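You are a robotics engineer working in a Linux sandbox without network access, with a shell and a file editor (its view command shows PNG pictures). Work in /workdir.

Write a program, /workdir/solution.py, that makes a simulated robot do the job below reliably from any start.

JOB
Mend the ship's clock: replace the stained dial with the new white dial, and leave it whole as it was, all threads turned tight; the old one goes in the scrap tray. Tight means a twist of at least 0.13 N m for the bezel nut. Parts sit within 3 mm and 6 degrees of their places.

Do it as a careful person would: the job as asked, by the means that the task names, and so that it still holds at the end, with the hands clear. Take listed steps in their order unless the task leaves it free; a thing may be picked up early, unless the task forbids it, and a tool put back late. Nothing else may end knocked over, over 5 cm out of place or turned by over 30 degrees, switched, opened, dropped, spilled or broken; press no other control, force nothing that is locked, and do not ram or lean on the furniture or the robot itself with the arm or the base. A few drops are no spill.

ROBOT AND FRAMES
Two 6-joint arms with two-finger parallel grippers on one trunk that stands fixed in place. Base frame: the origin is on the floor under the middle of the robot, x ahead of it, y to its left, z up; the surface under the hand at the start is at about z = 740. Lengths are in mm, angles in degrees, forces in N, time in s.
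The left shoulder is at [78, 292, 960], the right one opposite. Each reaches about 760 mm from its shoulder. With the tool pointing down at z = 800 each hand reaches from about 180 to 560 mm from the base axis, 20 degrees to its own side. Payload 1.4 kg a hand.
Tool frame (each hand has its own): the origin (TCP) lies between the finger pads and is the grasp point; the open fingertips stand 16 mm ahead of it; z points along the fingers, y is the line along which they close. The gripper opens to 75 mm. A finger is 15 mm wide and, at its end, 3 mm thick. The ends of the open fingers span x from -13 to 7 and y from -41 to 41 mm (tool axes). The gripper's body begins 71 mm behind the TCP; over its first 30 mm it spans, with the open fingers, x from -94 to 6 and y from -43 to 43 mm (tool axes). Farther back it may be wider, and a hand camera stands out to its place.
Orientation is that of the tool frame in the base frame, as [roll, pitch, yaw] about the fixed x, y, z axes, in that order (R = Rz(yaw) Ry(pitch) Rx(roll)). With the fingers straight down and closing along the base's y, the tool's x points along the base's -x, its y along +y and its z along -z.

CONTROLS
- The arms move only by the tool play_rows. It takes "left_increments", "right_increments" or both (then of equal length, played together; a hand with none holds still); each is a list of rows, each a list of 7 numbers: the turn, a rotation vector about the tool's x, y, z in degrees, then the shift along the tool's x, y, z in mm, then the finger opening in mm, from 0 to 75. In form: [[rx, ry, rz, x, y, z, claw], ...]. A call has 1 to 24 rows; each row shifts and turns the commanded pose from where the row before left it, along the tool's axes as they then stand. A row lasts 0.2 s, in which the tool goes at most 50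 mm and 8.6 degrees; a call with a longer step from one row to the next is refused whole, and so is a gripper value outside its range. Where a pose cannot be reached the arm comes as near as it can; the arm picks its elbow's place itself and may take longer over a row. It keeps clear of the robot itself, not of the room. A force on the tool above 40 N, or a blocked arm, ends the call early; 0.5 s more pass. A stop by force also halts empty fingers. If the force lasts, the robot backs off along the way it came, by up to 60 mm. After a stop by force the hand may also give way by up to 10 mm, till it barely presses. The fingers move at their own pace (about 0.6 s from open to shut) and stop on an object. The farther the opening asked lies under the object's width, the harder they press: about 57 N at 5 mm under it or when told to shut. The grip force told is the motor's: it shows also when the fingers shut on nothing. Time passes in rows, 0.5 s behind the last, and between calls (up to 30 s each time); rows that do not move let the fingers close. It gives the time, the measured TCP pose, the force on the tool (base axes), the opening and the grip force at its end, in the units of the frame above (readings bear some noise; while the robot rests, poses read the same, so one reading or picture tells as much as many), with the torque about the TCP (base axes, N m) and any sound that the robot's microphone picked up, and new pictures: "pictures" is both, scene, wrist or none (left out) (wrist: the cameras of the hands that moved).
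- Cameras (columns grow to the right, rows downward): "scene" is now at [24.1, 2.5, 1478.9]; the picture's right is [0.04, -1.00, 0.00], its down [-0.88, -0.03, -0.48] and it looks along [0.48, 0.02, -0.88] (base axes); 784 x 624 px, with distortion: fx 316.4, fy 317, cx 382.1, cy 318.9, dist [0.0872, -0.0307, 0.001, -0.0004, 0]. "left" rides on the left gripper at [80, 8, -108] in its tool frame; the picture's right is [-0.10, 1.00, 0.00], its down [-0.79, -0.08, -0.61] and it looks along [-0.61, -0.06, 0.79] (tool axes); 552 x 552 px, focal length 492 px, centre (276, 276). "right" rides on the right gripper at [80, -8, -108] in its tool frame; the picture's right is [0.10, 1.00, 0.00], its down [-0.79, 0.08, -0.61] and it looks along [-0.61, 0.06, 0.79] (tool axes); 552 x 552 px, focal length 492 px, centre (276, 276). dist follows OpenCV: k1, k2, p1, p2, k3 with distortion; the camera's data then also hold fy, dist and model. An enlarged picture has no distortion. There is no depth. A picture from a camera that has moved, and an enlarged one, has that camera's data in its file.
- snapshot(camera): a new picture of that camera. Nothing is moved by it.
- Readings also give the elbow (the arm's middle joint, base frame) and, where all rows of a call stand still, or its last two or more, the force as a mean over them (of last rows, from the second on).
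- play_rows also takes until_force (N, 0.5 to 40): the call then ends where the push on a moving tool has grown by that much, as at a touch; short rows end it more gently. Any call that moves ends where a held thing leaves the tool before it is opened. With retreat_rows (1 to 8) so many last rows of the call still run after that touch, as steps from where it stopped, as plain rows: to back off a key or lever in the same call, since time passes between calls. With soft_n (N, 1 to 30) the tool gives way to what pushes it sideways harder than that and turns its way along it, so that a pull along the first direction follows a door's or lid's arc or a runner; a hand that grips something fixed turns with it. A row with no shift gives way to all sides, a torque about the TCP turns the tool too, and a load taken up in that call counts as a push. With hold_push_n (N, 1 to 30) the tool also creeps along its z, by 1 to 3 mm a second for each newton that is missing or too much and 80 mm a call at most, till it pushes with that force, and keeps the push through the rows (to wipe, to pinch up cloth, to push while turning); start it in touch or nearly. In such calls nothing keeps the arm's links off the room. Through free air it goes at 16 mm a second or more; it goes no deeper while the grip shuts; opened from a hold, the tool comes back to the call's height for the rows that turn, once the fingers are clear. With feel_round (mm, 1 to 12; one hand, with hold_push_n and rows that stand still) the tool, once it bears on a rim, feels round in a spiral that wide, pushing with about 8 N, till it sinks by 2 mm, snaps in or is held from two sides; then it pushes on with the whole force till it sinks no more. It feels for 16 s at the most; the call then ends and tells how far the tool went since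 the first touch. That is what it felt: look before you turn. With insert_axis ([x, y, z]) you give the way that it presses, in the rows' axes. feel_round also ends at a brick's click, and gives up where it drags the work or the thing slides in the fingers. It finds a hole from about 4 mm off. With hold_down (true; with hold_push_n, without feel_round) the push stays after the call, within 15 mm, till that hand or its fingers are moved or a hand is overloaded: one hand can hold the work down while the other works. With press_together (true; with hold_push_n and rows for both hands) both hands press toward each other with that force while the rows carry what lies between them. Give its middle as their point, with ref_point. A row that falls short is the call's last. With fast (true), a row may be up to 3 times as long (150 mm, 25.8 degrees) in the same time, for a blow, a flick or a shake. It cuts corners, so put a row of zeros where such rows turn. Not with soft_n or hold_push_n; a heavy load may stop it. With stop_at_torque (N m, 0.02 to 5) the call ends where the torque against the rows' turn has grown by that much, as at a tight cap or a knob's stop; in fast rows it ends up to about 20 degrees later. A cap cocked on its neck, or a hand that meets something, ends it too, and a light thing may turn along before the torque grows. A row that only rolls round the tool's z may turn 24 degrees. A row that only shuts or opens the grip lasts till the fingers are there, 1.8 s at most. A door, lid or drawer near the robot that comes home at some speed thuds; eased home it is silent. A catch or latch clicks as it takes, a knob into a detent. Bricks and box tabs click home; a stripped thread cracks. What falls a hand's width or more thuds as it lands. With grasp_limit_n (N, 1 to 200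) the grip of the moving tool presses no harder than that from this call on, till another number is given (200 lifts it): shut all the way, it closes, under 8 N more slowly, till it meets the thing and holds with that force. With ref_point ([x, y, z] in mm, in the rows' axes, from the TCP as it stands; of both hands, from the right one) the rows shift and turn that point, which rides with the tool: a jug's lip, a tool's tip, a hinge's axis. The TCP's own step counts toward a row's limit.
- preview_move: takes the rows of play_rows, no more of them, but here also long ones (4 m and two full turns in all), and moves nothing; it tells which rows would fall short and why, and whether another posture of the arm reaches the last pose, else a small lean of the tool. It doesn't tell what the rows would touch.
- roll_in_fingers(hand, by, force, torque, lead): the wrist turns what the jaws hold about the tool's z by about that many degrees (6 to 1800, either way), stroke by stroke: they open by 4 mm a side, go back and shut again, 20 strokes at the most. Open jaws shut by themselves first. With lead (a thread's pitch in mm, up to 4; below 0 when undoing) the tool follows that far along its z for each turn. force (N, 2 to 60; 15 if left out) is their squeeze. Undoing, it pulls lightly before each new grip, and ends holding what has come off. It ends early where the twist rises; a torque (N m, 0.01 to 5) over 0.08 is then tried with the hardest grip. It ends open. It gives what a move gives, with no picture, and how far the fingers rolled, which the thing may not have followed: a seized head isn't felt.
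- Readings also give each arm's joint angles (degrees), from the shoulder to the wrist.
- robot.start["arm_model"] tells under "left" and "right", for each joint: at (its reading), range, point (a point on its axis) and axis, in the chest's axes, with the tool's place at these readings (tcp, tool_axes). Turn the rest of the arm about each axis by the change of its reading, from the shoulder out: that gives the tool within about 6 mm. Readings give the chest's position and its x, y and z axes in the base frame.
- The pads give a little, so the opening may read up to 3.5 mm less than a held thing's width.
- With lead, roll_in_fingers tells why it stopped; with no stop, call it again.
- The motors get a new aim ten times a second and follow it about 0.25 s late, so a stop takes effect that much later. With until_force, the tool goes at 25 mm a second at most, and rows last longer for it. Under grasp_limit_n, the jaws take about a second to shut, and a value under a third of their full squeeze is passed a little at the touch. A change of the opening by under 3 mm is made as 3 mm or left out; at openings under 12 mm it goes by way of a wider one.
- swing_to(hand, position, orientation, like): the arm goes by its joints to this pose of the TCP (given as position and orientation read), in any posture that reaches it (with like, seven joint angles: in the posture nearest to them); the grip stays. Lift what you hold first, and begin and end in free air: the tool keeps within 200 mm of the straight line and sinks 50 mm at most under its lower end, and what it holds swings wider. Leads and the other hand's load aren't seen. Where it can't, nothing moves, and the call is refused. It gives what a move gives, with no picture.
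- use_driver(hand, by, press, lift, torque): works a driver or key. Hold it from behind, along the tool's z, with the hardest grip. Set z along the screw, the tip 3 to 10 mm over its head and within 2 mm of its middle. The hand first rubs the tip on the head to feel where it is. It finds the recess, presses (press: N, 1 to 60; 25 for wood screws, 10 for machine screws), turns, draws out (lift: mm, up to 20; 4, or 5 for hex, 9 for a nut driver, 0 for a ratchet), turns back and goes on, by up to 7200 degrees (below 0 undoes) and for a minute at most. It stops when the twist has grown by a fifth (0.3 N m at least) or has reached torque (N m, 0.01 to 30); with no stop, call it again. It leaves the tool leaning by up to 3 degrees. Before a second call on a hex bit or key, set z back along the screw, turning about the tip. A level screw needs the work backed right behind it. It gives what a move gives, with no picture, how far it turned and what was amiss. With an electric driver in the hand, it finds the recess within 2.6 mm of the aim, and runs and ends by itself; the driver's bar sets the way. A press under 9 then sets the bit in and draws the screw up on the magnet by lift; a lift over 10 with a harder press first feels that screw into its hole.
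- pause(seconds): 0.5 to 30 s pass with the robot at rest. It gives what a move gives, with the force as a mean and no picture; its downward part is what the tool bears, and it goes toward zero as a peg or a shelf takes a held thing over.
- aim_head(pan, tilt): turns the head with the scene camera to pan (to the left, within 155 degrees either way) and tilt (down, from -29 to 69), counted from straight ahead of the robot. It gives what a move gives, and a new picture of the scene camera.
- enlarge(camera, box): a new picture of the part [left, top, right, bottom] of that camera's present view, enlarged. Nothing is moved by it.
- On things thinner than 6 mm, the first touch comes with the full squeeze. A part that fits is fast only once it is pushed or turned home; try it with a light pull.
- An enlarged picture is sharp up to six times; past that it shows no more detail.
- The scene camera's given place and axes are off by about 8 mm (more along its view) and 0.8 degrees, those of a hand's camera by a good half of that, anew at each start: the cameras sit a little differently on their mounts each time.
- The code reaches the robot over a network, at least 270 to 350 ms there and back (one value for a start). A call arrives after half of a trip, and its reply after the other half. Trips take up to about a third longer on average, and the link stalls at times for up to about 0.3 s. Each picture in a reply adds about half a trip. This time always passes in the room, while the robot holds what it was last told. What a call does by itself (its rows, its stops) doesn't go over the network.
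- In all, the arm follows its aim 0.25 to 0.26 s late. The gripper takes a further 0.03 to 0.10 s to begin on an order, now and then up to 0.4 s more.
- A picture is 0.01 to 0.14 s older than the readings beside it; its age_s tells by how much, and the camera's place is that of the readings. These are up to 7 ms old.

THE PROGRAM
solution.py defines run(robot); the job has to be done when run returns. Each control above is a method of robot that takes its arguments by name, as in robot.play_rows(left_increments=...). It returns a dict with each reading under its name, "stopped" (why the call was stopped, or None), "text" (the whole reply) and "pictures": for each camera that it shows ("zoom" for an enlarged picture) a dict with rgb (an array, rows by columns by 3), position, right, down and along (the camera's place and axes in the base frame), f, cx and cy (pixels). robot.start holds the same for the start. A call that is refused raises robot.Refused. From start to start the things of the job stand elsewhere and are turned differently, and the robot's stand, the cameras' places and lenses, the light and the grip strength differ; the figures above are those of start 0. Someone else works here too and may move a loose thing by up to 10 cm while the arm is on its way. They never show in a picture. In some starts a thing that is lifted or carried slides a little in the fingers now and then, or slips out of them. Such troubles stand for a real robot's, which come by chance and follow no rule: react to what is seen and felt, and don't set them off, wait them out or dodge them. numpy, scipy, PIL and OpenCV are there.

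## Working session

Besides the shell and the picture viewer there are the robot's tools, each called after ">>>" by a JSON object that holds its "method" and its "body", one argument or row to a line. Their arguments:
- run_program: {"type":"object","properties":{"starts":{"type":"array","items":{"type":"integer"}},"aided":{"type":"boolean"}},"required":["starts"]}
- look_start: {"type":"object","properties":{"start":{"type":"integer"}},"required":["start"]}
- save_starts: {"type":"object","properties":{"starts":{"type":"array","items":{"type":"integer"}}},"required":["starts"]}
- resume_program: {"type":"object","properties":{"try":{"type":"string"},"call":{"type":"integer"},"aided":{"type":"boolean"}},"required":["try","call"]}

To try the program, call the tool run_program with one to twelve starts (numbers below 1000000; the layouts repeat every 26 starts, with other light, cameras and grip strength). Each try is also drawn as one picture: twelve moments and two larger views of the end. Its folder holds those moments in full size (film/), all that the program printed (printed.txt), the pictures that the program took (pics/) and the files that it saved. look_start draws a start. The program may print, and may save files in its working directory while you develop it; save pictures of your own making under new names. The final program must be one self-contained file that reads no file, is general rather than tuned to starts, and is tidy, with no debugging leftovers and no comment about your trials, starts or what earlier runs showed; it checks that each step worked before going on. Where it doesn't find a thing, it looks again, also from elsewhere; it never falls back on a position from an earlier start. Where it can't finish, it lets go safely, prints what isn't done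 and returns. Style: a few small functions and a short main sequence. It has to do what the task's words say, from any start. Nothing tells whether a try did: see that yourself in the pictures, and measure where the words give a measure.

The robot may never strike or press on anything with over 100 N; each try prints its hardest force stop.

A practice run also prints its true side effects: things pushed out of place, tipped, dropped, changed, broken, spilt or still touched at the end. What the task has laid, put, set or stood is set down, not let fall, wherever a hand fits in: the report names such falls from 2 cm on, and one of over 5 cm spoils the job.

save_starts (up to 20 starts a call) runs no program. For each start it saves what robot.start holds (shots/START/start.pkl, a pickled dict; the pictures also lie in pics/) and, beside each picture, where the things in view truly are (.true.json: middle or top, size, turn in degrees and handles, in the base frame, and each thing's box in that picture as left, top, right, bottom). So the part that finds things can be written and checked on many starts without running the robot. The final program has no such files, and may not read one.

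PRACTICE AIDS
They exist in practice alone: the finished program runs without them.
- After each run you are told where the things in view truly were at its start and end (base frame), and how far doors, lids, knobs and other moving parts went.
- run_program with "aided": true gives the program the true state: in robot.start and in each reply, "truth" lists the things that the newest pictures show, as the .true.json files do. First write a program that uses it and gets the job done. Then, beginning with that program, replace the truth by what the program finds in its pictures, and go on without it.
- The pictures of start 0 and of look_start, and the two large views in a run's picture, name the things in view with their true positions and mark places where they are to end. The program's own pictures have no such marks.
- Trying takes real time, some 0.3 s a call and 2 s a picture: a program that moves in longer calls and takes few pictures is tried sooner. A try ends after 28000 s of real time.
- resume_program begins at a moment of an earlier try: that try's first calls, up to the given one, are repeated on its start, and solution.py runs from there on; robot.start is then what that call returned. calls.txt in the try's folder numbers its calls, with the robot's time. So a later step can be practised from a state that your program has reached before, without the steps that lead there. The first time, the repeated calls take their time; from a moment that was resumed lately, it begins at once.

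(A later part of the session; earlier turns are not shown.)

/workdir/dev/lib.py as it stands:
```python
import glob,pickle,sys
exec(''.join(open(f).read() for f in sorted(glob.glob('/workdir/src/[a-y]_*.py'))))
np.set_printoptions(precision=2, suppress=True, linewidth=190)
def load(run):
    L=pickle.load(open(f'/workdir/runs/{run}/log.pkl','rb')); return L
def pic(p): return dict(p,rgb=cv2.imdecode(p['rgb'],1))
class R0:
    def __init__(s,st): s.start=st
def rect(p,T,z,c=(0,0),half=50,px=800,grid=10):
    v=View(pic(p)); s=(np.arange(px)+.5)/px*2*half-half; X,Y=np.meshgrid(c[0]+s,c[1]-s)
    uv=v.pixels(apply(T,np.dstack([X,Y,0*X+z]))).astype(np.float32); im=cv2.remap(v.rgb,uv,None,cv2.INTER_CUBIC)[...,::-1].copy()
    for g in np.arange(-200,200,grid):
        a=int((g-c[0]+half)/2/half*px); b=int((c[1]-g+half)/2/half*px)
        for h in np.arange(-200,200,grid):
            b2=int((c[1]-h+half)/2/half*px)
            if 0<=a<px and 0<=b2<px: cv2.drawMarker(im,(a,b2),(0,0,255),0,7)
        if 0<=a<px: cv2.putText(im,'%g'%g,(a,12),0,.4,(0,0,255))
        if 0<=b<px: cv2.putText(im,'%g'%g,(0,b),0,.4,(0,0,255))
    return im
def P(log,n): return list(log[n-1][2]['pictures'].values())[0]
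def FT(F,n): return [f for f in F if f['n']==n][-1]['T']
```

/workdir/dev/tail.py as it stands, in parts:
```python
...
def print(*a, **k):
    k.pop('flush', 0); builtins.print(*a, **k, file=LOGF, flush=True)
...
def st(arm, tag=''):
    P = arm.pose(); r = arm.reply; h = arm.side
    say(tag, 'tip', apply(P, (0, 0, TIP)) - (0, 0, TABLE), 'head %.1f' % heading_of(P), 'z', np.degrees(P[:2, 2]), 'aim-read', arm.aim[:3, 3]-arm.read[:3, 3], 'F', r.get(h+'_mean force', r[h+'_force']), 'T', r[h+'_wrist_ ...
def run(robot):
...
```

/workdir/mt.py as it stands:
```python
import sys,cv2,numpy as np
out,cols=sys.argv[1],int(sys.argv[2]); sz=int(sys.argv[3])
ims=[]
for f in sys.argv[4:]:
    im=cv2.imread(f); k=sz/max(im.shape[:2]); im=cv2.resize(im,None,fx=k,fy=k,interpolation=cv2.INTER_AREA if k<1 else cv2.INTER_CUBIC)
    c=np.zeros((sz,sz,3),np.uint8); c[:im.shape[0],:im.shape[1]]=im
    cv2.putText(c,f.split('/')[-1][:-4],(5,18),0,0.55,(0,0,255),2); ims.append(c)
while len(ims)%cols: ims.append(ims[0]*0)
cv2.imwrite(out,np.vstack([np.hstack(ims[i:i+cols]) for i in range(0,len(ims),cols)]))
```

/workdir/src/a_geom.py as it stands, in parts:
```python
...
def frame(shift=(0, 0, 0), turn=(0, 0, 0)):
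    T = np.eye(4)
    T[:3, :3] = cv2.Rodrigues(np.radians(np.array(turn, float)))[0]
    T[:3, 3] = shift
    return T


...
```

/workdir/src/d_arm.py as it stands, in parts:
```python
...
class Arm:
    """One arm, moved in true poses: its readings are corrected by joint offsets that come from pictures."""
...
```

>>> {"method": "run_program", "body": {
  "starts": [0,8,22,23,10,27,29,30,33,35,39,42],
  "aided": true
}}

```text
start 0: the program ran to its end; ended at 121 s after 37 calls; force stops 0; side effects: sc nut0 is still touched; picture: runs/016_start0/film.png
truly, at the start (base frame, mm): clock case middle [380.0, 77.0, 783.0], turned -106.0 degrees; white dial middle [629.0, 258.0, 745.0], turned -102.0 degrees; glazed bezel middle [365.0, 81.0, 800.0], turned -106.0 degrees; hour hand middle [382.0, 86.0, 792.0], turned -106.0 degrees; minute hand middle [377.0, 63.0, 800.0], turned -106.0 degrees; bezel nut middle [391.0, 10.0, 822.0], turned -106.0 degrees; bezel nut middle [426.0, 128.0, 822.0], turned -106.0 degrees; bezel nut middle [306.0, 99.0, 822.0], turned -106.0 degrees; stained dial middle [376.0, 78.0, 789.0], turned -106.0 degrees; scrap tray top [480.0, -232.0, 744.0], turned -90.0 degrees; scrap tray middle [480.0, -232.0, 748.0], turned -90.0 degrees; steel clamp nut middle [280.0, 472.0, 747.0], turned -90.0 degrees; red lock knob middle [338.0, 472.0, 746.0], turned -90.0 degrees; rest saddle middle [417.0, 474.0, 759.0], turned -90.0 degrees; ship clock leaflet middle [719.0, -111.0, 873.0], turned -101.0 degrees; tailstock middle [508.0, 469.0, 780.0], turned -90.0 degrees
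truly, at the end (base frame, mm): clock case middle [380.0, 77.0, 783.0], turned -106.0 degrees; white dial middle [629.0, 258.0, 745.0], turned -102.0 degrees; glazed bezel middle [366.0, 81.0, 800.0], turned -106.0 degrees; hour hand middle [383.0, 85.0, 792.0], turned -106.0 degrees; minute hand middle [378.0, 62.0, 800.0], turned -106.0 degrees; bezel nut middle [391.0, 11.0, 856.0], turned -73.0 degrees; bezel nut middle [426.0, 128.0, 822.0], turned -106.0 degrees; bezel nut middle [307.0, 98.0, 822.0], turned -106.0 degrees; stained dial middle [377.0, 78.0, 789.0], turned -106.0 degrees; scrap tray top [480.0, -232.0, 744.0], turned -90.0 degrees; scrap tray middle [480.0, -232.0, 748.0], turned -90.0 degrees; ship clock leaflet middle [719.0, -111.0, 873.0], turned -101.0 degrees
solution.py", line 1067, in g
    r = f(self, *a, **k)
  File "solution.py", line 792, in lift
    self.inspect(part)
    ~~~~~~~~~~~~^^^^^^
  File "solution.py", line 719, in inspect
    raise Trouble(f'the {part.name} is not in the fingers')
<run_path>.Trouble: the bezel nut is not in the fingers

calls 37 sim 120.4 real 485

start 8: the program ran to its end; ended at 113 s after 34 calls; force stops 0; side effects: none; picture: runs/016_start8/film.png
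truly, at the start (base frame, mm): clock case middle [373.0, 98.0, 783.0], turned -56.0 degrees; white dial middle [345.0, 285.0, 745.0], turned 19.0 degrees; glazed bezel middle [360.0, 89.0, 800.0], turned -56.0 degrees; hour hand middle [368.0, 105.0, 792.0], turned -56.0 degrees; minute hand middle [382.0, 87.0, 800.0], turned -56.0 degrees; bezel nut middle [432.0, 63.0, 822.0], turned -56.0 degrees; bezel nut middle [364.0, 165.0, 822.0], turned -56.0 degrees; bezel nut middle [309.0, 55.0, 822.0], turned -56.0 degrees; stained dial middle [370.0, 96.0, 789.0], turned -56.0 degrees; scrap tray top [430.0, -182.0, 744.0], turned -90.0 degrees; scrap tray middle [430.0, -182.0, 748.0], turned -90.0 degrees; ship clock leaflet middle [655.0, 151.0, 873.0], turned -78.0 degrees; red lock knob middle [288.0, 522.0, 746.0], turned -90.0 degrees
truly, at the end (base frame, mm): clock case middle [373.0, 98.0, 783.0], turned -56.0 degrees; white dial middle [345.0, 285.0, 745.0], turned 19.0 degrees; glazed bezel middle [360.0, 89.0, 800.0], turned -56.0 degrees; hour hand middle [368.0, 105.0, 792.0], turned -56.0 degrees; minute hand middle [382.0, 87.0, 800.0], turned -56.0 degrees; bezel nut middle [414.0, 27.0, 750.0], turned -27.0 degrees; bezel nut middle [364.0, 166.0, 822.0], turned -56.0 degrees; bezel nut middle [309.0, 55.0, 822.0], turned -56.0 degrees; stained dial middle [370.0, 96.0, 789.0], turned -56.0 degrees; scrap tray top [430.0, -182.0, 744.0], turned -90.0 degrees; ship clock leaflet middle [655.0, 151.0, 873.0], turned -78.0 degrees; scrap tray middle [430.0, -182.0, 748.0], turned -90.0 degrees
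n.py", line 960, in undo
    arm.go(fast=True)
    ~~~~~~^^^^^^^^^^^
  File "solution.py", line 438, in go
    raise Trouble(self.reply['stopped'] or 'a pose was out of reach')
<run_path>.Trouble: stopped in row 3 (left hand): the held thing left the tool; the commanded pose is now the measured one

calls 34 sim 113.0 real 381

start 22: the program ran to its end; ended at 115 s after 35 calls; force stops 0; side effects: none; picture: runs/016_start22/film.png
truly, at the start (base frame, mm): clock case middle [370.0, 48.0, 783.0], turned -74.0 degrees; white dial middle [432.0, 277.0, 745.0], turned -8.0 degrees; glazed bezel middle [355.0, 44.0, 800.0], turned -74.0 degrees; hour hand middle [368.0, 57.0, 792.0], turned -74.0 degrees; minute hand middle [376.0, 35.0, 800.0], turned -74.0 degrees; bezel nut middle [415.0, -3.0, 822.0], turned -74.0 degrees; bezel nut middle [382.0, 116.0, 822.0], turned -74.0 degrees; bezel nut middle [296.0, 28.0, 822.0], turned -74.0 degrees; stained dial middle [366.0, 47.0, 789.0], turned -74.0 degrees; scrap tray top [430.0, -182.0, 744.0], turned -90.0 degrees; scrap tray middle [430.0, -182.0, 748.0], turned -90.0 degrees; ship clock leaflet middle [657.0, 7.0, 873.0], turned -92.0 degrees; rest saddle middle [367.0, 524.0, 759.0], turned -90.0 degrees; red lock knob middle [288.0, 522.0, 746.0], turned -90.0 degrees; tailstock middle [458.0, 519.0, 780.0], turned -90.0 degrees
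truly, at the end (base frame, mm): clock case middle [369.0, 49.0, 783.0], turned -75.0 degrees; white dial middle [432.0, 277.0, 745.0], turned -8.0 degrees; glazed bezel middle [354.0, 45.0, 800.0], turned -75.0 degrees; hour hand middle [366.0, 57.0, 792.0], turned -75.0 degrees; minute hand middle [374.0, 35.0, 800.0], turned -75.0 degrees; bezel nut middle [413.0, -3.0, 822.0], turned -75.0 degrees; bezel nut middle [382.0, 116.0, 822.0], turned -75.0 degrees; bezel nut middle [295.0, 29.0, 827.0], turned 66.0 degrees; stained dial middle [365.0, 48.0, 789.0], turned -75.0 degrees; scrap tray top [430.0, -182.0, 744.0], turned -90.0 degrees; scrap tray middle [430.0, -182.0, 748.0], turned -90.0 degrees; ship clock leaflet middle [657.0, 7.0, 873.0], turned -92.0 degrees
, line 935, in comes_off
    arm.go(fast=True)
    ~~~~~~^^^^^^^^^^^
  File "solution.py", line 438, in go
    raise Trouble(self.reply['stopped'] or 'a pose was out of reach')
<run_path>.Trouble: stopped in row 7 (left hand): the held thing left the tool; the commanded pose is now the measured one

calls 35 sim 114.6 real 385

start 23: the program ran to its end; ended at 81 s after 43 calls; force stops 0; side effects: none; picture: runs/016_start23/film.png
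truly, at the start (base frame, mm): clock case middle [353.0, 31.0, 783.0], turned -122.0 degrees; white dial middle [440.0, 262.0, 745.0], turned 176.0 degrees; glazed bezel middle [340.0, 39.0, 800.0], turned -122.0 degrees; hour hand middle [358.0, 39.0, 792.0], turned -122.0 degrees; minute hand middle [347.0, 18.0, 800.0], turned -122.0 degrees; bezel nut middle [346.0, -37.0, 822.0], turned -122.0 degrees; bezel nut middle [411.0, 67.0, 822.0], turned -122.0 degrees; bezel nut middle [288.0, 72.0, 822.0], turned -122.0 degrees; stained dial middle [350.0, 33.0, 789.0], turned -122.0 degrees; scrap tray top [480.0, -182.0, 744.0], turned -90.0 degrees; scrap tray middle [480.0, -182.0, 748.0], turned -90.0 degrees; ship clock leaflet middle [708.0, 44.0, 873.0], turned -87.0 degrees
truly, at the end (base frame, mm): clock case middle [353.0, 31.0, 783.0], turned -122.0 degrees; white dial middle [440.0, 262.0, 745.0], turned 176.0 degrees; glazed bezel middle [340.0, 39.0, 800.0], turned -122.0 degrees; hour hand middle [358.0, 39.0, 792.0], turned -122.0 degrees; minute hand middle [347.0, 18.0, 800.0], turned -122.0 degrees; bezel nut middle [346.0, -37.0, 822.0], turned -122.0 degrees; bezel nut middle [411.0, 67.0, 822.0], turned -122.0 degrees; bezel nut middle [288.0, 72.0, 822.0], turned -162.0 degrees; stained dial middle [350.0, 33.0, 789.0], turned -122.0 degrees; scrap tray top [480.0, -182.0, 744.0], turned -90.0 degrees; scrap tray middle [480.0, -182.0, 748.0], turned -90.0 degrees; ship clock leaflet middle [708.0, 44.0, 873.0], turned -87.0 degrees
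calls 43 sim 80.5 real 320

start 10: the program ran to its end; ended at 81 s after 43 calls; force stops 0; side effects: none; picture: runs/016_start10/film.png
truly, at the start (base frame, mm): clock case middle [367.0, 73.0, 783.0], turned -91.0 degrees; white dial middle [581.0, 212.0, 745.0], turned -98.0 degrees; glazed bezel middle [352.0, 73.0, 800.0], turned -91.0 degrees; hour hand middle [367.0, 82.0, 792.0], turned -91.0 degrees; minute hand middle [369.0, 58.0, 800.0], turned -91.0 degrees; bezel nut middle [396.0, 11.0, 822.0], turned -91.0 degrees; bezel nut middle [398.0, 134.0, 822.0], turned -91.0 degrees; bezel nut middle [290.0, 74.0, 822.0], turned -91.0 degrees; stained dial middle [363.0, 73.0, 789.0], turned -91.0 degrees; scrap tray top [480.0, -232.0, 744.0], turned -90.0 degrees; scrap tray middle [480.0, -232.0, 748.0], turned -90.0 degrees; red lock knob middle [338.0, 472.0, 746.0], turned -90.0 degrees; steel clamp nut middle [280.0, 472.0, 747.0], turned -90.0 degrees; rest saddle middle [417.0, 474.0, 759.0], turned -90.0 degrees; tailstock middle [508.0, 469.0, 780.0], turned -90.0 degrees; tail runner middle [350.0, 582.0, 766.0], turned -90.0 degrees
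truly, at the end (base frame, mm): clock case middle [367.0, 73.0, 783.0], turned -91.0 degrees; white dial middle [581.0, 212.0, 745.0], turned -98.0 degrees; glazed bezel middle [352.0, 73.0, 800.0], turned -91.0 degrees; hour hand middle [367.0, 82.0, 792.0], turned -91.0 degrees; minute hand middle [369.0, 58.0, 800.0], turned -91.0 degrees; bezel nut middle [396.0, 11.0, 822.0], turned -91.0 degrees; bezel nut middle [398.0, 134.0, 822.0], turned -91.0 degrees; bezel nut middle [290.0, 74.0, 822.0], turned -132.0 degrees; stained dial middle [363.0, 73.0, 789.0], turned -91.0 degrees; scrap tray top [480.0, -232.0, 744.0], turned -90.0 degrees; scrap tray middle [480.0, -232.0, 748.0], turned -90.0 degrees; rest saddle middle [417.0, 474.0, 759.0], turned -90.0 degrees; ship clock leaflet middle [710.0, -96.0, 873.0], turned -99.0 degrees
calls 43 sim 80.4 real 328

start 27: the program ran to its end; ended at 153 s after 78 calls; force stops 0; side effects: none; picture: runs/016_start27/film.png
truly, at the start (base frame, mm): clock case middle [487.0, 65.0, 783.0], turned -110.0 degrees; white dial middle [491.0, 292.0, 745.0], turned -86.0 degrees; glazed bezel middle [472.0, 70.0, 800.0], turned -110.0 degrees; hour hand middle [490.0, 73.0, 792.0], turned -110.0 degrees; minute hand middle [484.0, 51.0, 800.0], turned -110.0 degrees; bezel nut middle [494.0, -3.0, 822.0], turned -110.0 degrees; bezel nut middle [536.0, 113.0, 822.0], turned -110.0 degrees; bezel nut middle [415.0, 91.0, 822.0], turned -110.0 degrees; stained dial middle [483.0, 66.0, 789.0], turned -110.0 degrees; scrap tray top [419.0, -141.0, 744.0], turned -83.0 degrees; scrap tray middle [419.0, -141.0, 748.0], turned -83.0 degrees; red lock knob middle [338.0, 472.0, 746.0], turned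 -90.0 degrees; steel clamp nut middle [280.0, 472.0, 747.0], turned -90.0 degrees; rest saddle middle [417.0, 474.0, 759.0], turned -90.0 degrees; tailstock middle [508.0, 469.0, 780.0], turned -90.0 degrees; ship clock leaflet middle [710.0, 39.0, 873.0], turned -89.0 degrees
truly, at the end (base frame, mm): clock case middle [487.0, 65.0, 783.0], turned -110.0 degrees; white dial middle [325.0, 25.0, 745.0], turned -105.0 degrees; glazed bezel middle [472.0, 70.0, 800.0], turned -110.0 degrees; hour hand middle [490.0, 73.0, 792.0], turned -110.0 degrees; minute hand middle [484.0, 51.0, 800.0], turned -110.0 degrees; bezel nut middle [494.0, -3.0, 822.0], turned -110.0 degrees; bezel nut middle [536.0, 113.0, 822.0], turned -110.0 degrees; bezel nut middle [415.0, 91.0, 822.0], turned -110.0 degrees; stained dial middle [483.0, 66.0, 789.0], turned -110.0 degrees; scrap tray top [419.0, -141.0, 744.0], turned -83.0 degrees; scrap tray middle [419.0, -141.0, 748.0], turned -83.0 degrees; steel clamp nut middle [280.0, 472.0, 747.0], turned -90.0 degrees; red lock knob middle [338.0, 472.0, 746.0], turned -90.0 degrees; rest saddle middle [417.0, 474.0, 759.0], turned -90.0 degrees; tail runner middle [350.0, 582.0, 766.0], turned -90.0 degrees; tailstock middle [508.0, 469.0, 780.0], turned -90.0 degrees
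calls 78 sim 151.9 real 350

start 29: the program ran to its end; ended at 151 s after 78 calls; force stops 0; side effects: none; picture: runs/016_start29/film.png
truly, at the start (base frame, mm): clock case middle [390.0, 44.0, 783.0], turned -43.0 degrees; white dial middle [395.0, 244.0, 745.0], turned 92.0 degrees; glazed bezel middle [380.0, 33.0, 800.0], turned -43.0 degrees; hour hand middle [384.0, 50.0, 792.0], turned -43.0 degrees; minute hand middle [402.0, 36.0, 800.0], turned -43.0 degrees; bezel nut middle [456.0, 24.0, 822.0], turned -43.0 degrees; bezel nut middle [366.0, 108.0, 822.0], turned -43.0 degrees; bezel nut middle [338.0, -12.0, 822.0], turned -43.0 degrees; stained dial middle [388.0, 41.0, 789.0], turned -43.0 degrees; scrap tray top [530.0, -182.0, 744.0], turned -90.0 degrees; scrap tray middle [530.0, -182.0, 748.0], turned -90.0 degrees; steel clamp nut middle [330.0, 522.0, 747.0], turned -90.0 degrees; red lock knob middle [388.0, 522.0, 746.0], turned -90.0 degrees
truly, at the end (base frame, mm): clock case middle [390.0, 44.0, 783.0], turned -43.0 degrees; white dial middle [350.0, 196.0, 745.0], turned 120.0 degrees; glazed bezel middle [380.0, 33.0, 800.0], turned -43.0 degrees; hour hand middle [384.0, 50.0, 792.0], turned -43.0 degrees; minute hand middle [402.0, 36.0, 800.0], turned -43.0 degrees; bezel nut middle [456.0, 24.0, 822.0], turned -43.0 degrees; bezel nut middle [366.0, 108.0, 822.0], turned -43.0 degrees; bezel nut middle [338.0, -12.0, 822.0], turned -43.0 degrees; stained dial middle [388.0, 41.0, 789.0], turned -43.0 degrees; scrap tray top [530.0, -182.0, 744.0], turned -90.0 degrees; scrap tray middle [530.0, -182.0, 748.0], turned -90.0 degrees; steel clamp nut middle [330.0, 522.0, 747.0], turned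 -90.0 degrees; red lock knob middle [388.0, 522.0, 746.0], turned -90.0 degrees; rest saddle middle [467.0, 524.0, 759.0], turned -90.0 degrees; tail runner middle [400.0, 632.0, 766.0], turned -90.0 degrees; ship clock leaflet middle [763.0, 82.0, 873.0], turned -102.0 degrees
calls 78 sim 149.9 real 343

start 30: the program ran to its end; ended at 144 s after 78 calls; force stops 0; side effects: none; picture: runs/016_start30/film.png
truly, at the start (base frame, mm): clock case middle [324.0, -9.0, 783.0], turned -130.0 degrees; white dial middle [431.0, 179.0, 745.0], turned -179.0 degrees; glazed bezel middle [313.0, 0.0, 800.0], turned -130.0 degrees; hour hand middle [330.0, -3.0, 792.0], turned -130.0 degrees; minute hand middle [317.0, -22.0, 800.0], turned -130.0 degrees; bezel nut middle [308.0, -76.0, 822.0], turned -130.0 degrees; bezel nut middle [387.0, 18.0, 822.0], turned -130.0 degrees; bezel nut middle [266.0, 40.0, 822.0], turned -130.0 degrees; stained dial middle [322.0, -7.0, 789.0], turned -130.0 degrees; scrap tray top [480.0, -232.0, 744.0], turned -90.0 degrees; scrap tray middle [480.0, -232.0, 748.0], turned -90.0 degrees; red lock knob middle [338.0, 472.0, 746.0], turned -90.0 degrees; steel clamp nut middle [280.0, 472.0, 747.0], turned -90.0 degrees; rest saddle middle [417.0, 474.0, 759.0], turned -90.0 degrees
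truly, at the end (base frame, mm): clock case middle [324.0, -9.0, 783.0], turned -130.0 degrees; white dial middle [307.0, 160.0, 745.0], turned 141.0 degrees; glazed bezel middle [313.0, 0.0, 800.0], turned -130.0 degrees; hour hand middle [330.0, -3.0, 792.0], turned -130.0 degrees; minute hand middle [317.0, -22.0, 800.0], turned -130.0 degrees; bezel nut middle [308.0, -76.0, 822.0], turned -130.0 degrees; bezel nut middle [387.0, 18.0, 822.0], turned -130.0 degrees; bezel nut middle [266.0, 40.0, 822.0], turned -130.0 degrees; stained dial middle [322.0, -7.0, 789.0], turned -130.0 degrees; scrap tray top [480.0, -232.0, 744.0], turned -90.0 degrees; scrap tray middle [480.0, -232.0, 748.0], turned -90.0 degrees; steel clamp nut middle [280.0, 472.0, 747.0], turned -90.0 degrees; red lock knob middle [338.0, 472.0, 746.0], turned -90.0 degrees; rest saddle middle [417.0, 474.0, 759.0], turned -90.0 degrees; tail runner middle [350.0, 582.0, 766.0], turned -90.0 degrees; tailstock middle [508.0, 469.0, 780.0], turned -90.0 degrees
calls 78 sim 143.6 real 310

start 33: the program ran to its end; ended at 149 s after 78 calls; force stops 0; side effects: none; picture: runs/016_start33/film.png
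truly, at the start (base frame, mm): clock case middle [362.0, -40.0, 783.0], turned -114.0 degrees; white dial middle [446.0, 158.0, 745.0], turned -66.0 degrees; glazed bezel middle [348.0, -33.0, 800.0], turned -114.0 degrees; hour hand middle [365.0, -32.0, 792.0], turned -114.0 degrees; minute hand middle [358.0, -54.0, 800.0], turned -114.0 degrees; bezel nut middle [364.0, -108.0, 822.0], turned -114.0 degrees; bezel nut middle [414.0, 4.0, 822.0], turned -114.0 degrees; bezel nut middle [292.0, -8.0, 822.0], turned -114.0 degrees; stained dial middle [358.0, -38.0, 789.0], turned -114.0 degrees; scrap tray top [430.0, -232.0, 744.0], turned -90.0 degrees; scrap tray middle [430.0, -232.0, 748.0], turned -90.0 degrees; ship clock leaflet middle [648.0, 69.0, 873.0], turned -87.0 degrees
truly, at the end (base frame, mm): clock case middle [362.0, -40.0, 783.0], turned -114.0 degrees; white dial middle [464.0, 95.0, 745.0], turned -47.0 degrees; glazed bezel middle [348.0, -33.0, 800.0], turned -114.0 degrees; hour hand middle [365.0, -32.0, 792.0], turned -114.0 degrees; minute hand middle [358.0, -54.0, 800.0], turned -114.0 degrees; bezel nut middle [364.0, -108.0, 822.0], turned -114.0 degrees; bezel nut middle [414.0, 4.0, 822.0], turned -114.0 degrees; bezel nut middle [292.0, -8.0, 822.0], turned -114.0 degrees; stained dial middle [358.0, -38.0, 789.0], turned -114.0 degrees; scrap tray top [430.0, -232.0, 744.0], turned -90.0 degrees; scrap tray middle [430.0, -232.0, 748.0], turned -90.0 degrees; red lock knob middle [288.0, 472.0, 746.0], turned -90.0 degrees; steel clamp nut middle [230.0, 472.0, 747.0], turned -90.0 degrees; rest saddle middle [367.0, 474.0, 759.0], turned -90.0 degrees; tail runner middle [300.0, 582.0, 766.0], turned -90.0 degrees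; tailstock middle [458.0, 469.0, 780.0], turned -90.0 degrees
calls 78 sim 148.4 real 313

start 35: the program ran to its end; ended at 146 s after 78 calls; force stops 0; side effects: none; picture: runs/016_start35/film.png
truly, at the start (base frame, mm): clock case middle [407.0, 48.0, 783.0], turned -48.0 degrees; white dial middle [389.0, 374.0, 745.0], turned 149.0 degrees; glazed bezel middle [395.0, 38.0, 800.0], turned -48.0 degrees; hour hand middle [401.0, 54.0, 792.0], turned -48.0 degrees; minute hand middle [418.0, 38.0, 800.0], turned -48.0 degrees; bezel nut middle [470.0, 22.0, 822.0], turned -48.0 degrees; bezel nut middle [388.0, 114.0, 822.0], turned -48.0 degrees; bezel nut middle [350.0, -3.0, 822.0], turned -48.0 degrees; stained dial middle [404.0, 45.0, 789.0], turned -48.0 degrees; scrap tray top [430.0, -182.0, 744.0], turned -90.0 degrees; scrap tray middle [430.0, -182.0, 748.0], turned -90.0 degrees; ship clock leaflet middle [693.0, -6.0, 873.0], turned -97.0 degrees
truly, at the end (base frame, mm): clock case middle [407.0, 48.0, 783.0], turned -48.0 degrees; white dial middle [332.0, 197.0, 745.0], turned 88.0 degrees; glazed bezel middle [395.0, 38.0, 800.0], turned -48.0 degrees; hour hand middle [401.0, 54.0, 792.0], turned -48.0 degrees; minute hand middle [418.0, 38.0, 800.0], turned -48.0 degrees; bezel nut middle [470.0, 22.0, 822.0], turned -48.0 degrees; bezel nut middle [388.0, 114.0, 822.0], turned -48.0 degrees; bezel nut middle [350.0, -3.0, 822.0], turned -48.0 degrees; stained dial middle [404.0, 45.0, 789.0], turned -48.0 degrees; scrap tray top [430.0, -182.0, 744.0], turned -90.0 degrees; scrap tray middle [430.0, -182.0, 748.0], turned -90.0 degrees; red lock knob middle [288.0, 522.0, 746.0], turned -90.0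 degrees; steel clamp nut middle [230.0, 522.0, 747.0], turned -90.0 degrees; rest saddle middle [367.0, 524.0, 759.0], turned -90.0 degrees; tailstock middle [458.0, 519.0, 780.0], turned -90.0 degrees; tail runner middle [300.0, 632.0, 766.0], turned -90.0 degrees
calls 78 sim 145.8 real 348

start 39: the program ran to its end; ended at 139 s after 76 calls; force stops 0; side effects: none; picture: runs/016_start39/film.png
truly, at the start (base frame, mm): clock case middle [452.0, 47.0, 783.0], turned -89.0 degrees; white dial middle [395.0, 257.0, 745.0], turned 110.0 degrees; glazed bezel middle [437.0, 47.0, 800.0], turned -89.0 degrees; hour hand middle [452.0, 56.0, 792.0], turned -89.0 degrees; minute hand middle [455.0, 32.0, 800.0], turned -89.0 degrees; bezel nut middle [484.0, -14.0, 822.0], turned -89.0 degrees; bezel nut middle [481.0, 109.0, 822.0], turned -89.0 degrees; bezel nut middle [376.0, 45.0, 822.0], turned -89.0 degrees; stained dial middle [449.0, 47.0, 789.0], turned -89.0 degrees; scrap tray top [430.0, -182.0, 744.0], turned -90.0 degrees; scrap tray middle [430.0, -182.0, 748.0], turned -90.0 degrees; ship clock leaflet middle [671.0, 48.0, 873.0], turned -94.0 degrees
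truly, at the end (base frame, mm): clock case middle [452.0, 47.0, 783.0], turned -89.0 degrees; white dial middle [301.0, -31.0, 745.0], turned 48.0 degrees; glazed bezel middle [437.0, 47.0, 800.0], turned -89.0 degrees; hour hand middle [452.0, 56.0, 792.0], turned -89.0 degrees; minute hand middle [455.0, 32.0, 800.0], turned -89.0 degrees; bezel nut middle [484.0, -14.0, 822.0], turned -89.0 degrees; bezel nut middle [481.0, 109.0, 822.0], turned -89.0 degrees; bezel nut middle [376.0, 45.0, 822.0], turned -89.0 degrees; stained dial middle [449.0, 47.0, 789.0], turned -89.0 degrees; scrap tray top [430.0, -182.0, 744.0], turned -90.0 degrees; scrap tray middle [430.0, -182.0, 748.0], turned -90.0 degrees; red lock knob middle [288.0, 522.0, 746.0], turned -90.0 degrees; steel clamp nut middle [230.0, 522.0, 747.0], turned -90.0 degrees; rest saddle middle [367.0, 524.0, 759.0], turned -90.0 degrees; tailstock middle [458.0, 519.0, 780.0], turned -90.0 degrees; tail runner middle [300.0, 632.0, 766.0], turned -90.0 degrees
calls 76 sim 138.7 real 303

start 42: the program ran to its end; ended at 140 s after 74 calls; force stops 0; side effects: none; picture: runs/016_start42/film.png
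truly, at the start (base frame, mm): clock case middle [494.0, 72.0, 783.0], turned -94.0 degrees; white dial middle [503.0, 300.0, 745.0], turned -66.0 degrees; glazed bezel middle [479.0, 73.0, 800.0], turned -94.0 degrees; hour hand middle [495.0, 81.0, 792.0], turned -94.0 degrees; minute hand middle [495.0, 57.0, 800.0], turned -94.0 degrees; bezel nut middle [520.0, 9.0, 822.0], turned -94.0 degrees; bezel nut middle [528.0, 131.0, 822.0], turned -94.0 degrees; bezel nut middle [418.0, 77.0, 822.0], turned -94.0 degrees; stained dial middle [490.0, 72.0, 789.0], turned -94.0 degrees; scrap tray top [530.0, -182.0, 744.0], turned -90.0 degrees; scrap tray middle [530.0, -182.0, 748.0], turned -90.0 degrees; steel clamp nut middle [330.0, 522.0, 747.0], turned -90.0 degrees
truly, at the end (base frame, mm): clock case middle [494.0, 72.0, 783.0], turned -94.0 degrees; white dial middle [371.0, -49.0, 745.0], turned -110.0 degrees; glazed bezel middle [479.0, 73.0, 800.0], turned -94.0 degrees; hour hand middle [495.0, 81.0, 792.0], turned -94.0 degrees; minute hand middle [495.0, 57.0, 800.0], turned -94.0 degrees; bezel nut middle [520.0, 9.0, 822.0], turned -94.0 degrees; bezel nut middle [528.0, 131.0, 822.0], turned -94.0 degrees; bezel nut middle [418.0, 77.0, 822.0], turned -94.0 degrees; stained dial middle [490.0, 72.0, 789.0], turned -94.0 degrees; scrap tray top [530.0, -182.0, 744.0], turned -90.0 degrees; scrap tray middle [530.0, -182.0, 748.0], turned -90.0 degrees; steel clamp nut middle [330.0, 522.0, 747.0], turned -90.0 degrees; red lock knob middle [388.0, 522.0, 746.0], turned -90.0 degrees; rest saddle middle [466.0, 524.0, 759.0], turned -90.0 degrees; tail runner middle [400.0, 632.0, 766.0], turned -90.0 degrees; tailstock middle [558.0, 519.0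, 780.0], turned -90.0 degrees
calls 74 sim 138.9 real 309
```

```bash
cd /workdir && for r in 23 10; do grep -E "more|stop" runs/016_start$r/log.txt | sed 's/tip .*head/head/; s/aim-read.* T / T /; s/stopped in.*head/head/' | cut -c1-100 | sed 's/\[-[0-9]*, -[0-9]*, -[0-9]*,//' | tail -15; done; for r in 0 8 22; do grep -v "^  File\|^    [a-z~]" runs/016_start$r/log.txt | cut -c1-200 | sed 's/aim-read/ar/' | tail -9; done; cat > tmp/v.py <<'E'
exec(open('dev/lib.py').read())
for r in (0,8,22):
    st,log,F=load(f'016_start{r}')
    print(r,[(i+1,[int(x['centre'][2]) for x in l[2].get('truth',[]) if x['name']=='bezel nut'],l[2]['left_position'][2]) for i,l in enumerate(log) if i>26 and l[0]=='play_rows'])
E
python3 tmp/v.py; python3 ov.py 016_start0 3 480 r31-37
```

```text
[26 56s 184r] stop False head -32.3 z [-0.21 -0.57]  T [0.08, -0.05, -0.09] w 18.3 60.0
[27 57s 193r] more -1.4 aim -4 0.2 18.3  -122, -140]
[28 58s 200r] more -4.6 aim -8 0.28 18.3  -122, -143]
[29 60s 210r] more -8.4 aim -12 0.31 18.3  -122, -147]
[30 61s 220r] more -12.2 aim -16 0.34 18.3  -122, -150]
[31 63s 229r] more -15.9 aim -20 0.34 18.3  -122, -153]
[32 64s 238r] more -19.6 aim -24 0.44 18.3  -122, -156]
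[33 66s 248r] more -23.1 aim -28 0.45 18.5  -122, -159]
[34 67s 257r] more -26.9 aim -32 0.5 18.5  -122, -161]
[35 68s 267r] more -31.7 aim -36 0.43 18.7  -122, -162]
[36 70s 275r] more -36.2 aim -40 0.35 18.7  -122, -162]
[37 71s 283r] more -40.6 aim -44 0.27 18.7  -122, -162]
[38 73s 291r] more -45.4 aim -48 0.22 18.7  -122, -162]
[39 74s 301r] more -50.0 aim -52 0.12 18.5  -122, -162]
[40 76s 309r] more -54.2 aim -56 0.07 18.3  -122, -162]
[26 55s 188r] stop False head -25.7 z [-1.08  0.05]  T [-0.15, 0.08, -0.09] w 18.3 55.1
[27 56s 197r] more -1.5 aim -4 0.16 18.3  -91, -99, -90]
[28 58s 207r] more -5.1 aim -8 0.21 18.3  -91, -103, -90]
[29 59s 216r] more -9.0 aim -12 0.2 18.3  -91, -106, -90]
[30 60s 223r] more -12.7 aim -16 0.19 18.3  -91, -110, -90]
[31 62s 230r] more -16.4 aim -20 0.26 18.3  -91, -113, -90]
[32 64s 241r] more -20.1 aim -24 0.32 18.3  -91, -116, -90]
[33 65s 251r] more -24.1 aim -28 0.34 18.3  -91, -119, -90]
[34 66s 260r] more -27.9 aim -32 0.38 18.3  -91, -122, -90]
[35 68s 268r] more -31.5 aim -36 0.41 18.5  -91, -125, -90]
[36 70s 280r] more -35.4 aim -40 0.46 18.5  -91, -128, -90]
[37 71s 291r] more -38.9 aim -44 0.46 18.5  -91, -131, -90]
[38 72s 299r] more -43.1 aim -48 0.46 18.7  -91, -131, -90]
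[39 74s 308r] more -48.0 aim -52 0.31 18.9  -91, -131, -90]
[40 75s 317r] more -52.5 aim -56 0.31 18.9  -91, -132, -90]
[35 118s 477r] comes_off bezel nut tip [393.75   8.76  94.83] head 70.5 z [-0.35  0.05] ar [ 0.77 -1.61  5.13] F [-0.4, 0.1, -0.5] T [-0.02, -0.03, 0.02] w 18.0 57.2
      fit@37 q=0.40 n=39 [ 0.    4.27  0.02 -0.19  0.05  0.19]
Traceback (most recent call last):
<run_path>.Trouble: the bezel nut is not in the fingers

[37 120s 485r] end
   [34 play_rows] stopped in row 3 (left hand): the held thing left the tool; the commanded pose is now the measured one
Traceback (most recent call last):
<run_path>.Trouble: stopped in row 3 (left hand): the held thing left the tool; the commanded pose is now the measured one

[34 113s 382r] end
      fit@33 q=0.92 n=252 [-0.03 -0.02  0.    0.01  0.05 -0.02  0.   -0.04  0.05]
   [35 play_rows] stopped in row 7 (left hand): the held thing left the tool; the commanded pose is now the measured one
Traceback (most recent call last):
<run_path>.Trouble: stopped in row 7 (left hand): the held thing left the tool; the commanded pose is now the measured one

[35 115s 385r] end
0 [(28, [825, 822, 822], 841.9), (29, [826, 822, 822], 840.7), (30, [826, 822, 822], 840.0), (31, [827, 822, 822], 841.7), (32, [827, 822, 822], 841.5), (34, [827, 822, 822], 844.1), (35, [836, 822, 822], 851.0), (36, [856, 822, 822], 870.9)]
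8 [(28, [826, 822, 822], 839.5), (29, [826, 822, 822], 841.8), (30, [827, 822, 822], 841.1), (31, [827, 822, 822], 841.1), (32, [750, 822, 822], 842.3), (34, [750, 822, 822], 846.7)]
22 [(28, [822, 822, 826], 836.5), (29, [822, 822, 826], 838.9), (30, [822, 822, 827], 839.6), (31, [822, 822, 827], 837.8), (32, [822, 822, 827], 840.0), (34, [822, 822, 827], 839.8), (35, [822, 822, 827], 847.8)]
```

View /workdir/tmp/a.png

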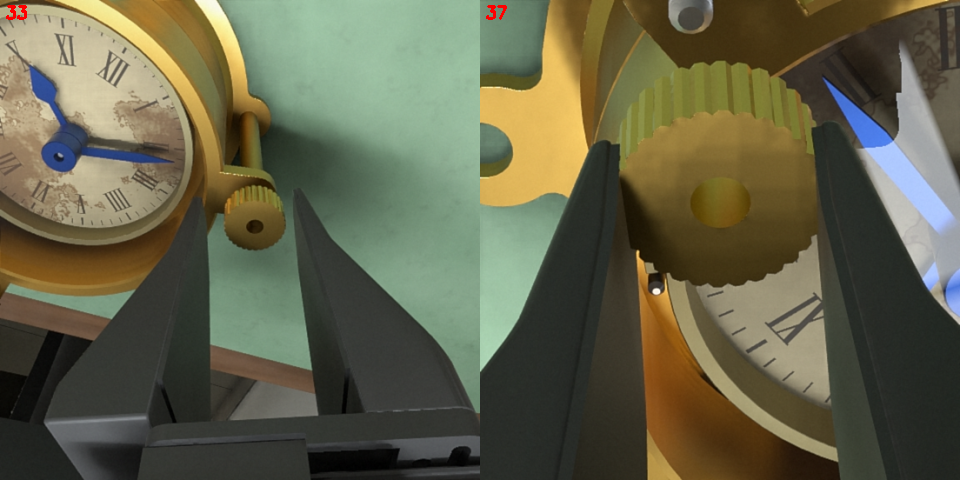

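```bash
cd /workdir && cat > tmp/v.py <<'E'
exec(open('dev/lib.py').read())
for r in (0,8,22):
    st,log,F=load(f'016_start{r}')
    print(r)
    for i,l in enumerate(log):
        if i>17 and l[0]=='play_rows':
            d=l[2]; n=[x for x in d['truth'] if x['name']=='bezel nut']; n=max(n,key=lambda x:abs(x['centre'][2]-822.4)+abs(x['yaw']-d['truth'][0]['yaw'])/1000)
            print(i+1,len(l[1]['left_increments']),d['time_s'],d['left_position'],d['left_orientation'][2],d['left_width'],n['centre'],n['yaw'],n['tilt'],n['foot_top_z'])
E
python3 tmp/v.py; ls runs/016_start22/film | tail -4; python3 ov.py 016_start22 3 480 27 33; cp tmp/a.png tmp/b.png; python3 ov.py 016_start8 3 480 27 33;  python3 ov.py 016_start0 1 480 37; cp tmp/a.png tmp/c.png; python3 ov.py 016_start8 3 480 33; python3 mt.py tmp/a.png 3 480 tmp/a.png tmp/c.png $(ls runs/016_start22/film/* | tail -1)
```

```text
0
19 5 40.7 [396.3, 14.3, 835.5] 26.0 30.4 [391.0, 10.0, 822.0] -106.0 0 [816.0, 829.0]
20 23 46.7 [388.6, 5.1, 830.5] 25.6 29.6 [391.0, 10.0, 823.0] 113.0 0 [816.0, 829.0]
22 23 53.2 [420.3, 4.8, 845.2] 26.6 29.8 [393.0, 10.0, 823.0] -106.0 0 [817.0, 830.0]
23 23 59.2 [402.3, 22.2, 835.6] 26.9 30.0 [393.0, 10.0, 823.0] -99.0 0 [817.0, 830.0]
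24 23 65.2 [394.9, 18.4, 836.2] 26.1 29.8 [393.0, 10.0, 824.0] 85.0 0 [817.0, 830.0]
25 23 71.1 [394.5, 16.2, 838.4] 26.4 29.8 [393.0, 10.0, 824.0] -58.0 0 [818.0, 831.0]
26 23 77.3 [396.0, 17.0, 837.9] 26.2 29.8 [393.0, 10.0, 825.0] 163.0 0 [818.0, 831.0]
28 23 83.8 [398.6, 11.9, 841.9] 25.9 29.6 [393.0, 10.0, 825.0] 27.0 0 [819.0, 832.0]
29 23 89.7 [397.4, 14.7, 840.7] 25.8 30.0 [393.0, 10.0, 826.0] -109.0 0 [819.0, 832.0]
30 23 95.6 [398.0, 13.8, 840.0] 26.1 30.4 [393.0, 10.0, 826.0] 114.0 0 [820.0, 833.0]
31 23 101.5 [395.4, 12.4, 841.7] 25.8 29.8 [393.0, 10.0, 827.0] -24.0 0 [820.0, 833.0]
32 23 107.4 [398.2, 15.6, 841.5] 26.0 29.8 [393.0, 10.0, 827.0] -161.0 0 [821.0, 834.0]
34 23 114.0 [395.5, 10.6, 844.1] 25.7 29.6 [393.0, 10.0, 827.0] 63.0 0 [821.0, 834.0]
35 16 118.3 [393.0, 15.8, 851.0] -110.5 18.0 [392.0, 10.0, 836.0] -73.0 1 [830.0, 843.0]
36 6 120.4 [391.5, 16.2, 870.9] -110.6 18.0 [391.0, 11.0, 856.0] -73.0 0 [850.0, 863.0]
8
19 5 42.8 [434.9, 61.8, 838.9] 33.7 29.6 [432.0, 63.0, 822.0] -56.0 0 [816.0, 829.0]
20 23 48.8 [433.6, 63.0, 833.1] 33.8 29.8 [432.0, 63.0, 823.0] 166.0 0 [816.0, 829.0]
22 23 55.5 [435.4, 64.8, 833.3] 34.0 29.8 [432.0, 63.0, 823.0] 30.0 0 [817.0, 830.0]
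23 23 62.0 [434.6, 63.5, 838.3] 33.8 30.4 [432.0, 63.0, 824.0] -104.0 0 [817.0, 830.0]
24 23 68.0 [435.0, 62.6, 838.2] 34.0 30.4 [432.0, 63.0, 824.0] 116.0 0 [818.0, 831.0]
25 23 74.0 [434.5, 64.4, 837.3] 33.7 29.4 [432.0, 63.0, 825.0] -24.0 0 [818.0, 831.0]
26 23 79.9 [435.3, 63.9, 839.5] 33.8 29.8 [432.0, 63.0, 825.0] -162.0 0 [819.0, 832.0]
28 23 86.6 [434.2, 60.7, 839.5] 33.7 29.8 [432.0, 63.0, 826.0] 61.0 0 [819.0, 832.0]
29 23 92.6 [435.1, 63.6, 841.8] 33.9 29.6 [432.0, 63.0, 826.0] -75.0 0 [820.0, 833.0]
30 23 98.6 [433.7, 60.5, 841.1] 33.5 30.2 [432.0, 63.0, 827.0] 147.0 0 [820.0, 833.0]
31 23 104.5 [435.9, 63.7, 841.1] 33.9 30.2 [432.0, 63.0, 827.0] 8.0 0 [821.0, 834.0]
32 23 110.5 [432.9, 61.0, 842.3] 33.6 29.6 [414.0, 27.0, 750.0] -27.0 90 [737.0, 762.0]
34 23 113.0 [433.3, 63.1, 846.7] 72.2 0.0 [414.0, 27.0, 750.0] -27.0 90 [737.0, 762.0]
22
19 5 40.0 [296.7, 35.7, 834.3] 21.7 30.4 [415.0, -3.0, 822.0] -74.0 0 [816.0, 829.0]
20 23 45.8 [298.3, 38.3, 830.5] 22.2 29.8 [296.0, 28.0, 823.0] 148.0 0 [816.0, 829.0]
22 23 52.3 [295.2, 33.5, 834.2] 21.9 29.8 [296.0, 28.0, 823.0] 9.0 0 [817.0, 830.0]
23 23 58.1 [296.9, 34.8, 836.3] 21.6 29.7 [296.0, 28.0, 824.0] -127.0 0 [817.0, 830.0]
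24 23 64.0 [295.5, 34.7, 835.4] 21.7 30.1 [296.0, 28.0, 824.0] 99.0 0 [818.0, 831.0]
25 23 69.8 [295.9, 33.5, 835.5] 21.6 30.4 [296.0, 28.0, 825.0] -40.0 0 [818.0, 831.0]
26 23 75.5 [296.6, 35.7, 837.8] 21.7 29.7 [296.0, 28.0, 825.0] -179.0 0 [819.0, 832.0]
28 23 82.1 [295.7, 35.0, 836.5] 21.8 29.8 [296.0, 28.0, 826.0] 44.0 0 [819.0, 832.0]
29 23 88.0 [296.0, 33.2, 838.9] 21.6 29.8 [296.0, 28.0, 826.0] -94.0 0 [820.0, 833.0]
30 23 93.8 [296.8, 34.8, 839.6] 21.7 30.3 [296.0, 28.0, 827.0] 131.0 0 [820.0, 833.0]
31 23 99.8 [296.3, 34.4, 837.8] 21.7 30.3 [296.0, 28.0, 827.0] -3.0 0 [821.0, 834.0]
32 23 105.4 [296.9, 34.6, 840.0] 21.8 29.8 [296.0, 28.0, 827.0] -141.0 0 [821.0, 834.0]
34 23 111.8 [295.7, 35.8, 839.8] 21.6 29.8 [296.0, 28.0, 827.0] 66.0 0 [821.0, 834.0]
35 16 114.6 [303.3, 19.9, 847.8] 144.0 0.0 [295.0, 29.0, 827.0] 66.0 0 [821.0, 834.0]
08_88s.png
09_94s.png
10_105s.png
11_115s.png
```

View /workdir/tmp/a.png

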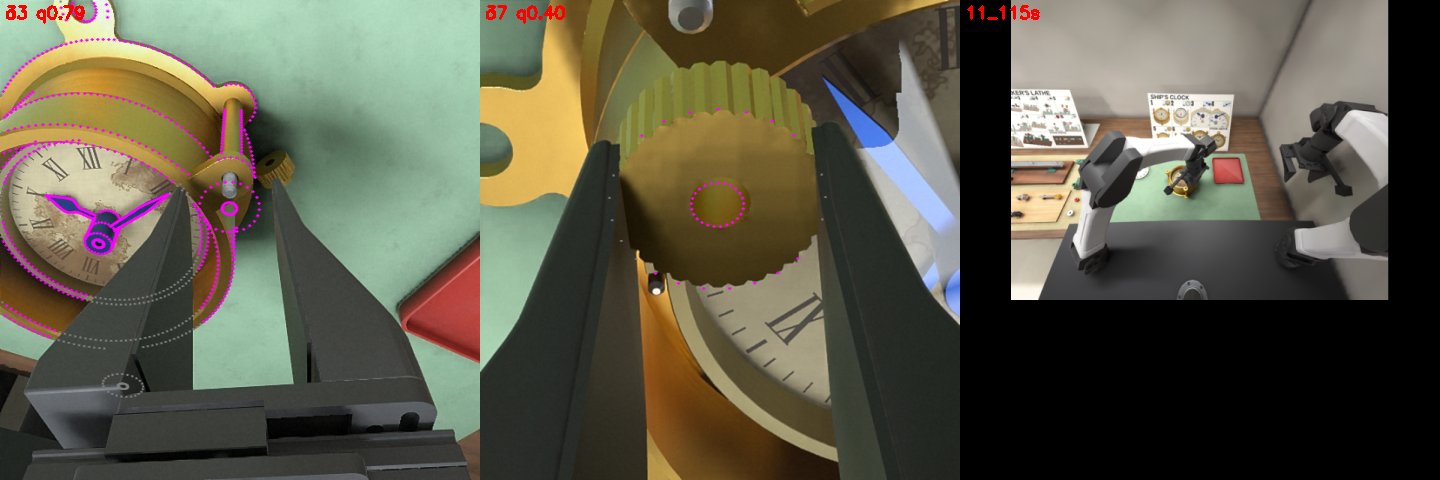

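```bash
cd /workdir && grep -E "fit@(1[5-9]|2[0-9]|3[0-9])" runs/016_start0/log.txt | cut -c1-120; cat > tmp/v.py <<'E'
exec(open('dev/lib.py').read())
for r,ns in ((0,(20,22,23)),(22,(34,35)),(8,(32,))):
    st,log,F=load(f'016_start{r}')
    a=Arm(R0(st),'left'); T=a.read
    for i,l in enumerate(log):
        if l[0]!='play_rows' or 'left_increments' not in l[1]: continue
        out=[]
        for row in l[1]['left_increments']:
            T=T@frame(row[3:6],row[:3]); out.append('%.0f,%.0f,%.0f/%.0f'%(*T[:3,3],row[6]))
        if i+1 in ns: print(r,i+1,' '.join(out)); print('    ->',l[2]['left_position'],l[2]['left_force'],l[2]['left_wrist_torque'],l[2]['left_joint angles'],l[2]['time_s'])
E
python3 tmp/v.py; python3 ov.py 016_start0 3 480 17 21 27
```

```text
      fit@15 q=0.80 n=676 [ 0.07  0.02  0.12  0.26  0.32  0.45 -0.1  -0.12  0.02]
      fit@17 q=0.81 n=672 [ 0.01  0.04  0.09 -0.01 -0.1   0.14 -0.14  0.01  0.12]
      fit@21 q=0.77 n=557 [ 0.    0.01  0.1   0.16 -0.12  0.14 -0.08 -0.05  0.16]
      fit@27 q=0.72 n=676 [ 0.    0.05  0.05 -0.23 -0.01  0.12 -0.16  0.14  0.08]
      fit@33 q=0.74 n=691 [ 0.04  0.05  0.06 -0.12 -0.08  0.12 -0.11  0.18 -0.  ]
      fit@37 q=0.40 n=39 [ 0.    4.27  0.02 -0.19  0.05  0.19]
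0 20 397,15,833/0 398,16,835/0 398,16,835/0 398,17,835/0 397,17,835/0 396,18,835/0 396,18,834/0 396,18,834/0 396,17,833/0 396,17,833/0 396,16,833/0 396,16,833/0 396,16,833/30 396,17,833/30 396,17,833/30 396,18,834/30 396,18,834/30 396,18,835/30 397,17,835/30 398,17,835/30 398,16,835/30 398,16,835/30 398,15,835/30
    -> [388.6, 5.1, 830.5] [-1.4, -2.8, 0.2] [0.05, -0.02, 0.11] [47.0, 42.4, 0.0, 80.7, 59.2, 89.2, -107.4] 46.7
0 22 398,15,835/0 406,25,841/0 406,25,842/0 406,26,842/0 405,27,841/0 404,27,841/0 404,28,840/0 403,27,839/0 403,27,838/0 403,27,838/0 403,26,837/0 403,26,837/0 403,26,837/30 403,27,838/30 403,27,838/30 403,27,839/30 404,28,840/30 404,27,841/30 405,27,841/30 406,26,842/30 406,25,842/30 406,25,841/30 406,24,841/30
    -> [420.3, 4.8, 845.2] [4.1, -3.7, -1.3] [-0.01, 0.04, 0.1] [45.1, 41.8, 0.0, 79.0, 56.2, 92.0, -108.4] 53.2
0 23 406,24,841/0 392,28,836/0 392,28,837/0 391,28,838/0 391,28,838/0 390,28,838/0 389,28,837/0 389,28,836/0 388,27,835/0 388,27,834/0 388,27,833/0 388,27,833/0 388,27,833/30 388,27,834/30 388,27,835/30 389,28,836/30 389,28,837/30 390,28,838/30 391,28,838/30 391,28,838/30 392,28,837/30 392,28,836/30 392,28,835/30
    -> [402.3, 22.2, 835.6] [5.5, -5.5, -0.8] [0.03, -0.03, 0.08] [45.6, 41.8, 0.0, 81.0, 59.5, 92.7, -107.5] 59.2
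22 34 296,35,841/0 296,35,842/0 295,34,842/0 295,34,843/0 295,33,844/0 295,33,845/0 296,32,846/0 296,32,846/0 296,31,846/0 296,31,846/0 296,31,845/0 296,31,845/0 296,31,845/30 296,31,846/30 296,31,846/30 296,32,846/30 296,32,846/30 295,33,845/30 295,33,844/30 295,34,843/30 295,34,842/30 296,35,842/30 296,35,841/30
    -> [295.7, 35.8, 839.8] [3.2, -3.7, 0.1] [0.04, 0.05, 0.06] [53.8, 24.3, 0.0, 107.4, 50.7, 87.1, -104.8] 111.8
22 35 296,35,841/0 296,34,842/0 296,33,843/0 296,33,844/0 296,32,845/0 296,32,846/0 297,31,847/0 297,31,847/0 297,30,847/0 297,30,847/0 298,30,846/0 298,30,846/0 298,30,851/0 297,30,856/0 297,30,859/0 297,30,859/0
    -> [303.3, 19.9, 847.8] [-0.8, 0.0, 0.7] [-0.04, 0.01, -0.03] [46.1, 35.3, 0.0, 88.7, 54.8, 86.1, 10.1] 114.6
8 32 434,63,844/0 433,61,846/0 433,62,846/0 433,62,846/0 433,62,846/0 432,62,846/0 432,62,845/0 431,62,844/0 430,62,844/0 430,62,843/0 430,62,842/0 430,62,842/0 430,62,842/30 430,62,843/30 430,62,844/30 431,62,844/30 432,62,845/30 432,62,846/30 433,62,846/30 433,62,846/30 433,62,846/30 433,61,846/30 433,61,845/30
    -> [432.9, 61.0, 842.3] [5.3, -4.6, -0.1] [0.0, -0.01, 0.05] [38.7, 41.3, 0.0, 80.3, 60.2, 91.7, -107.6] 110.5
```

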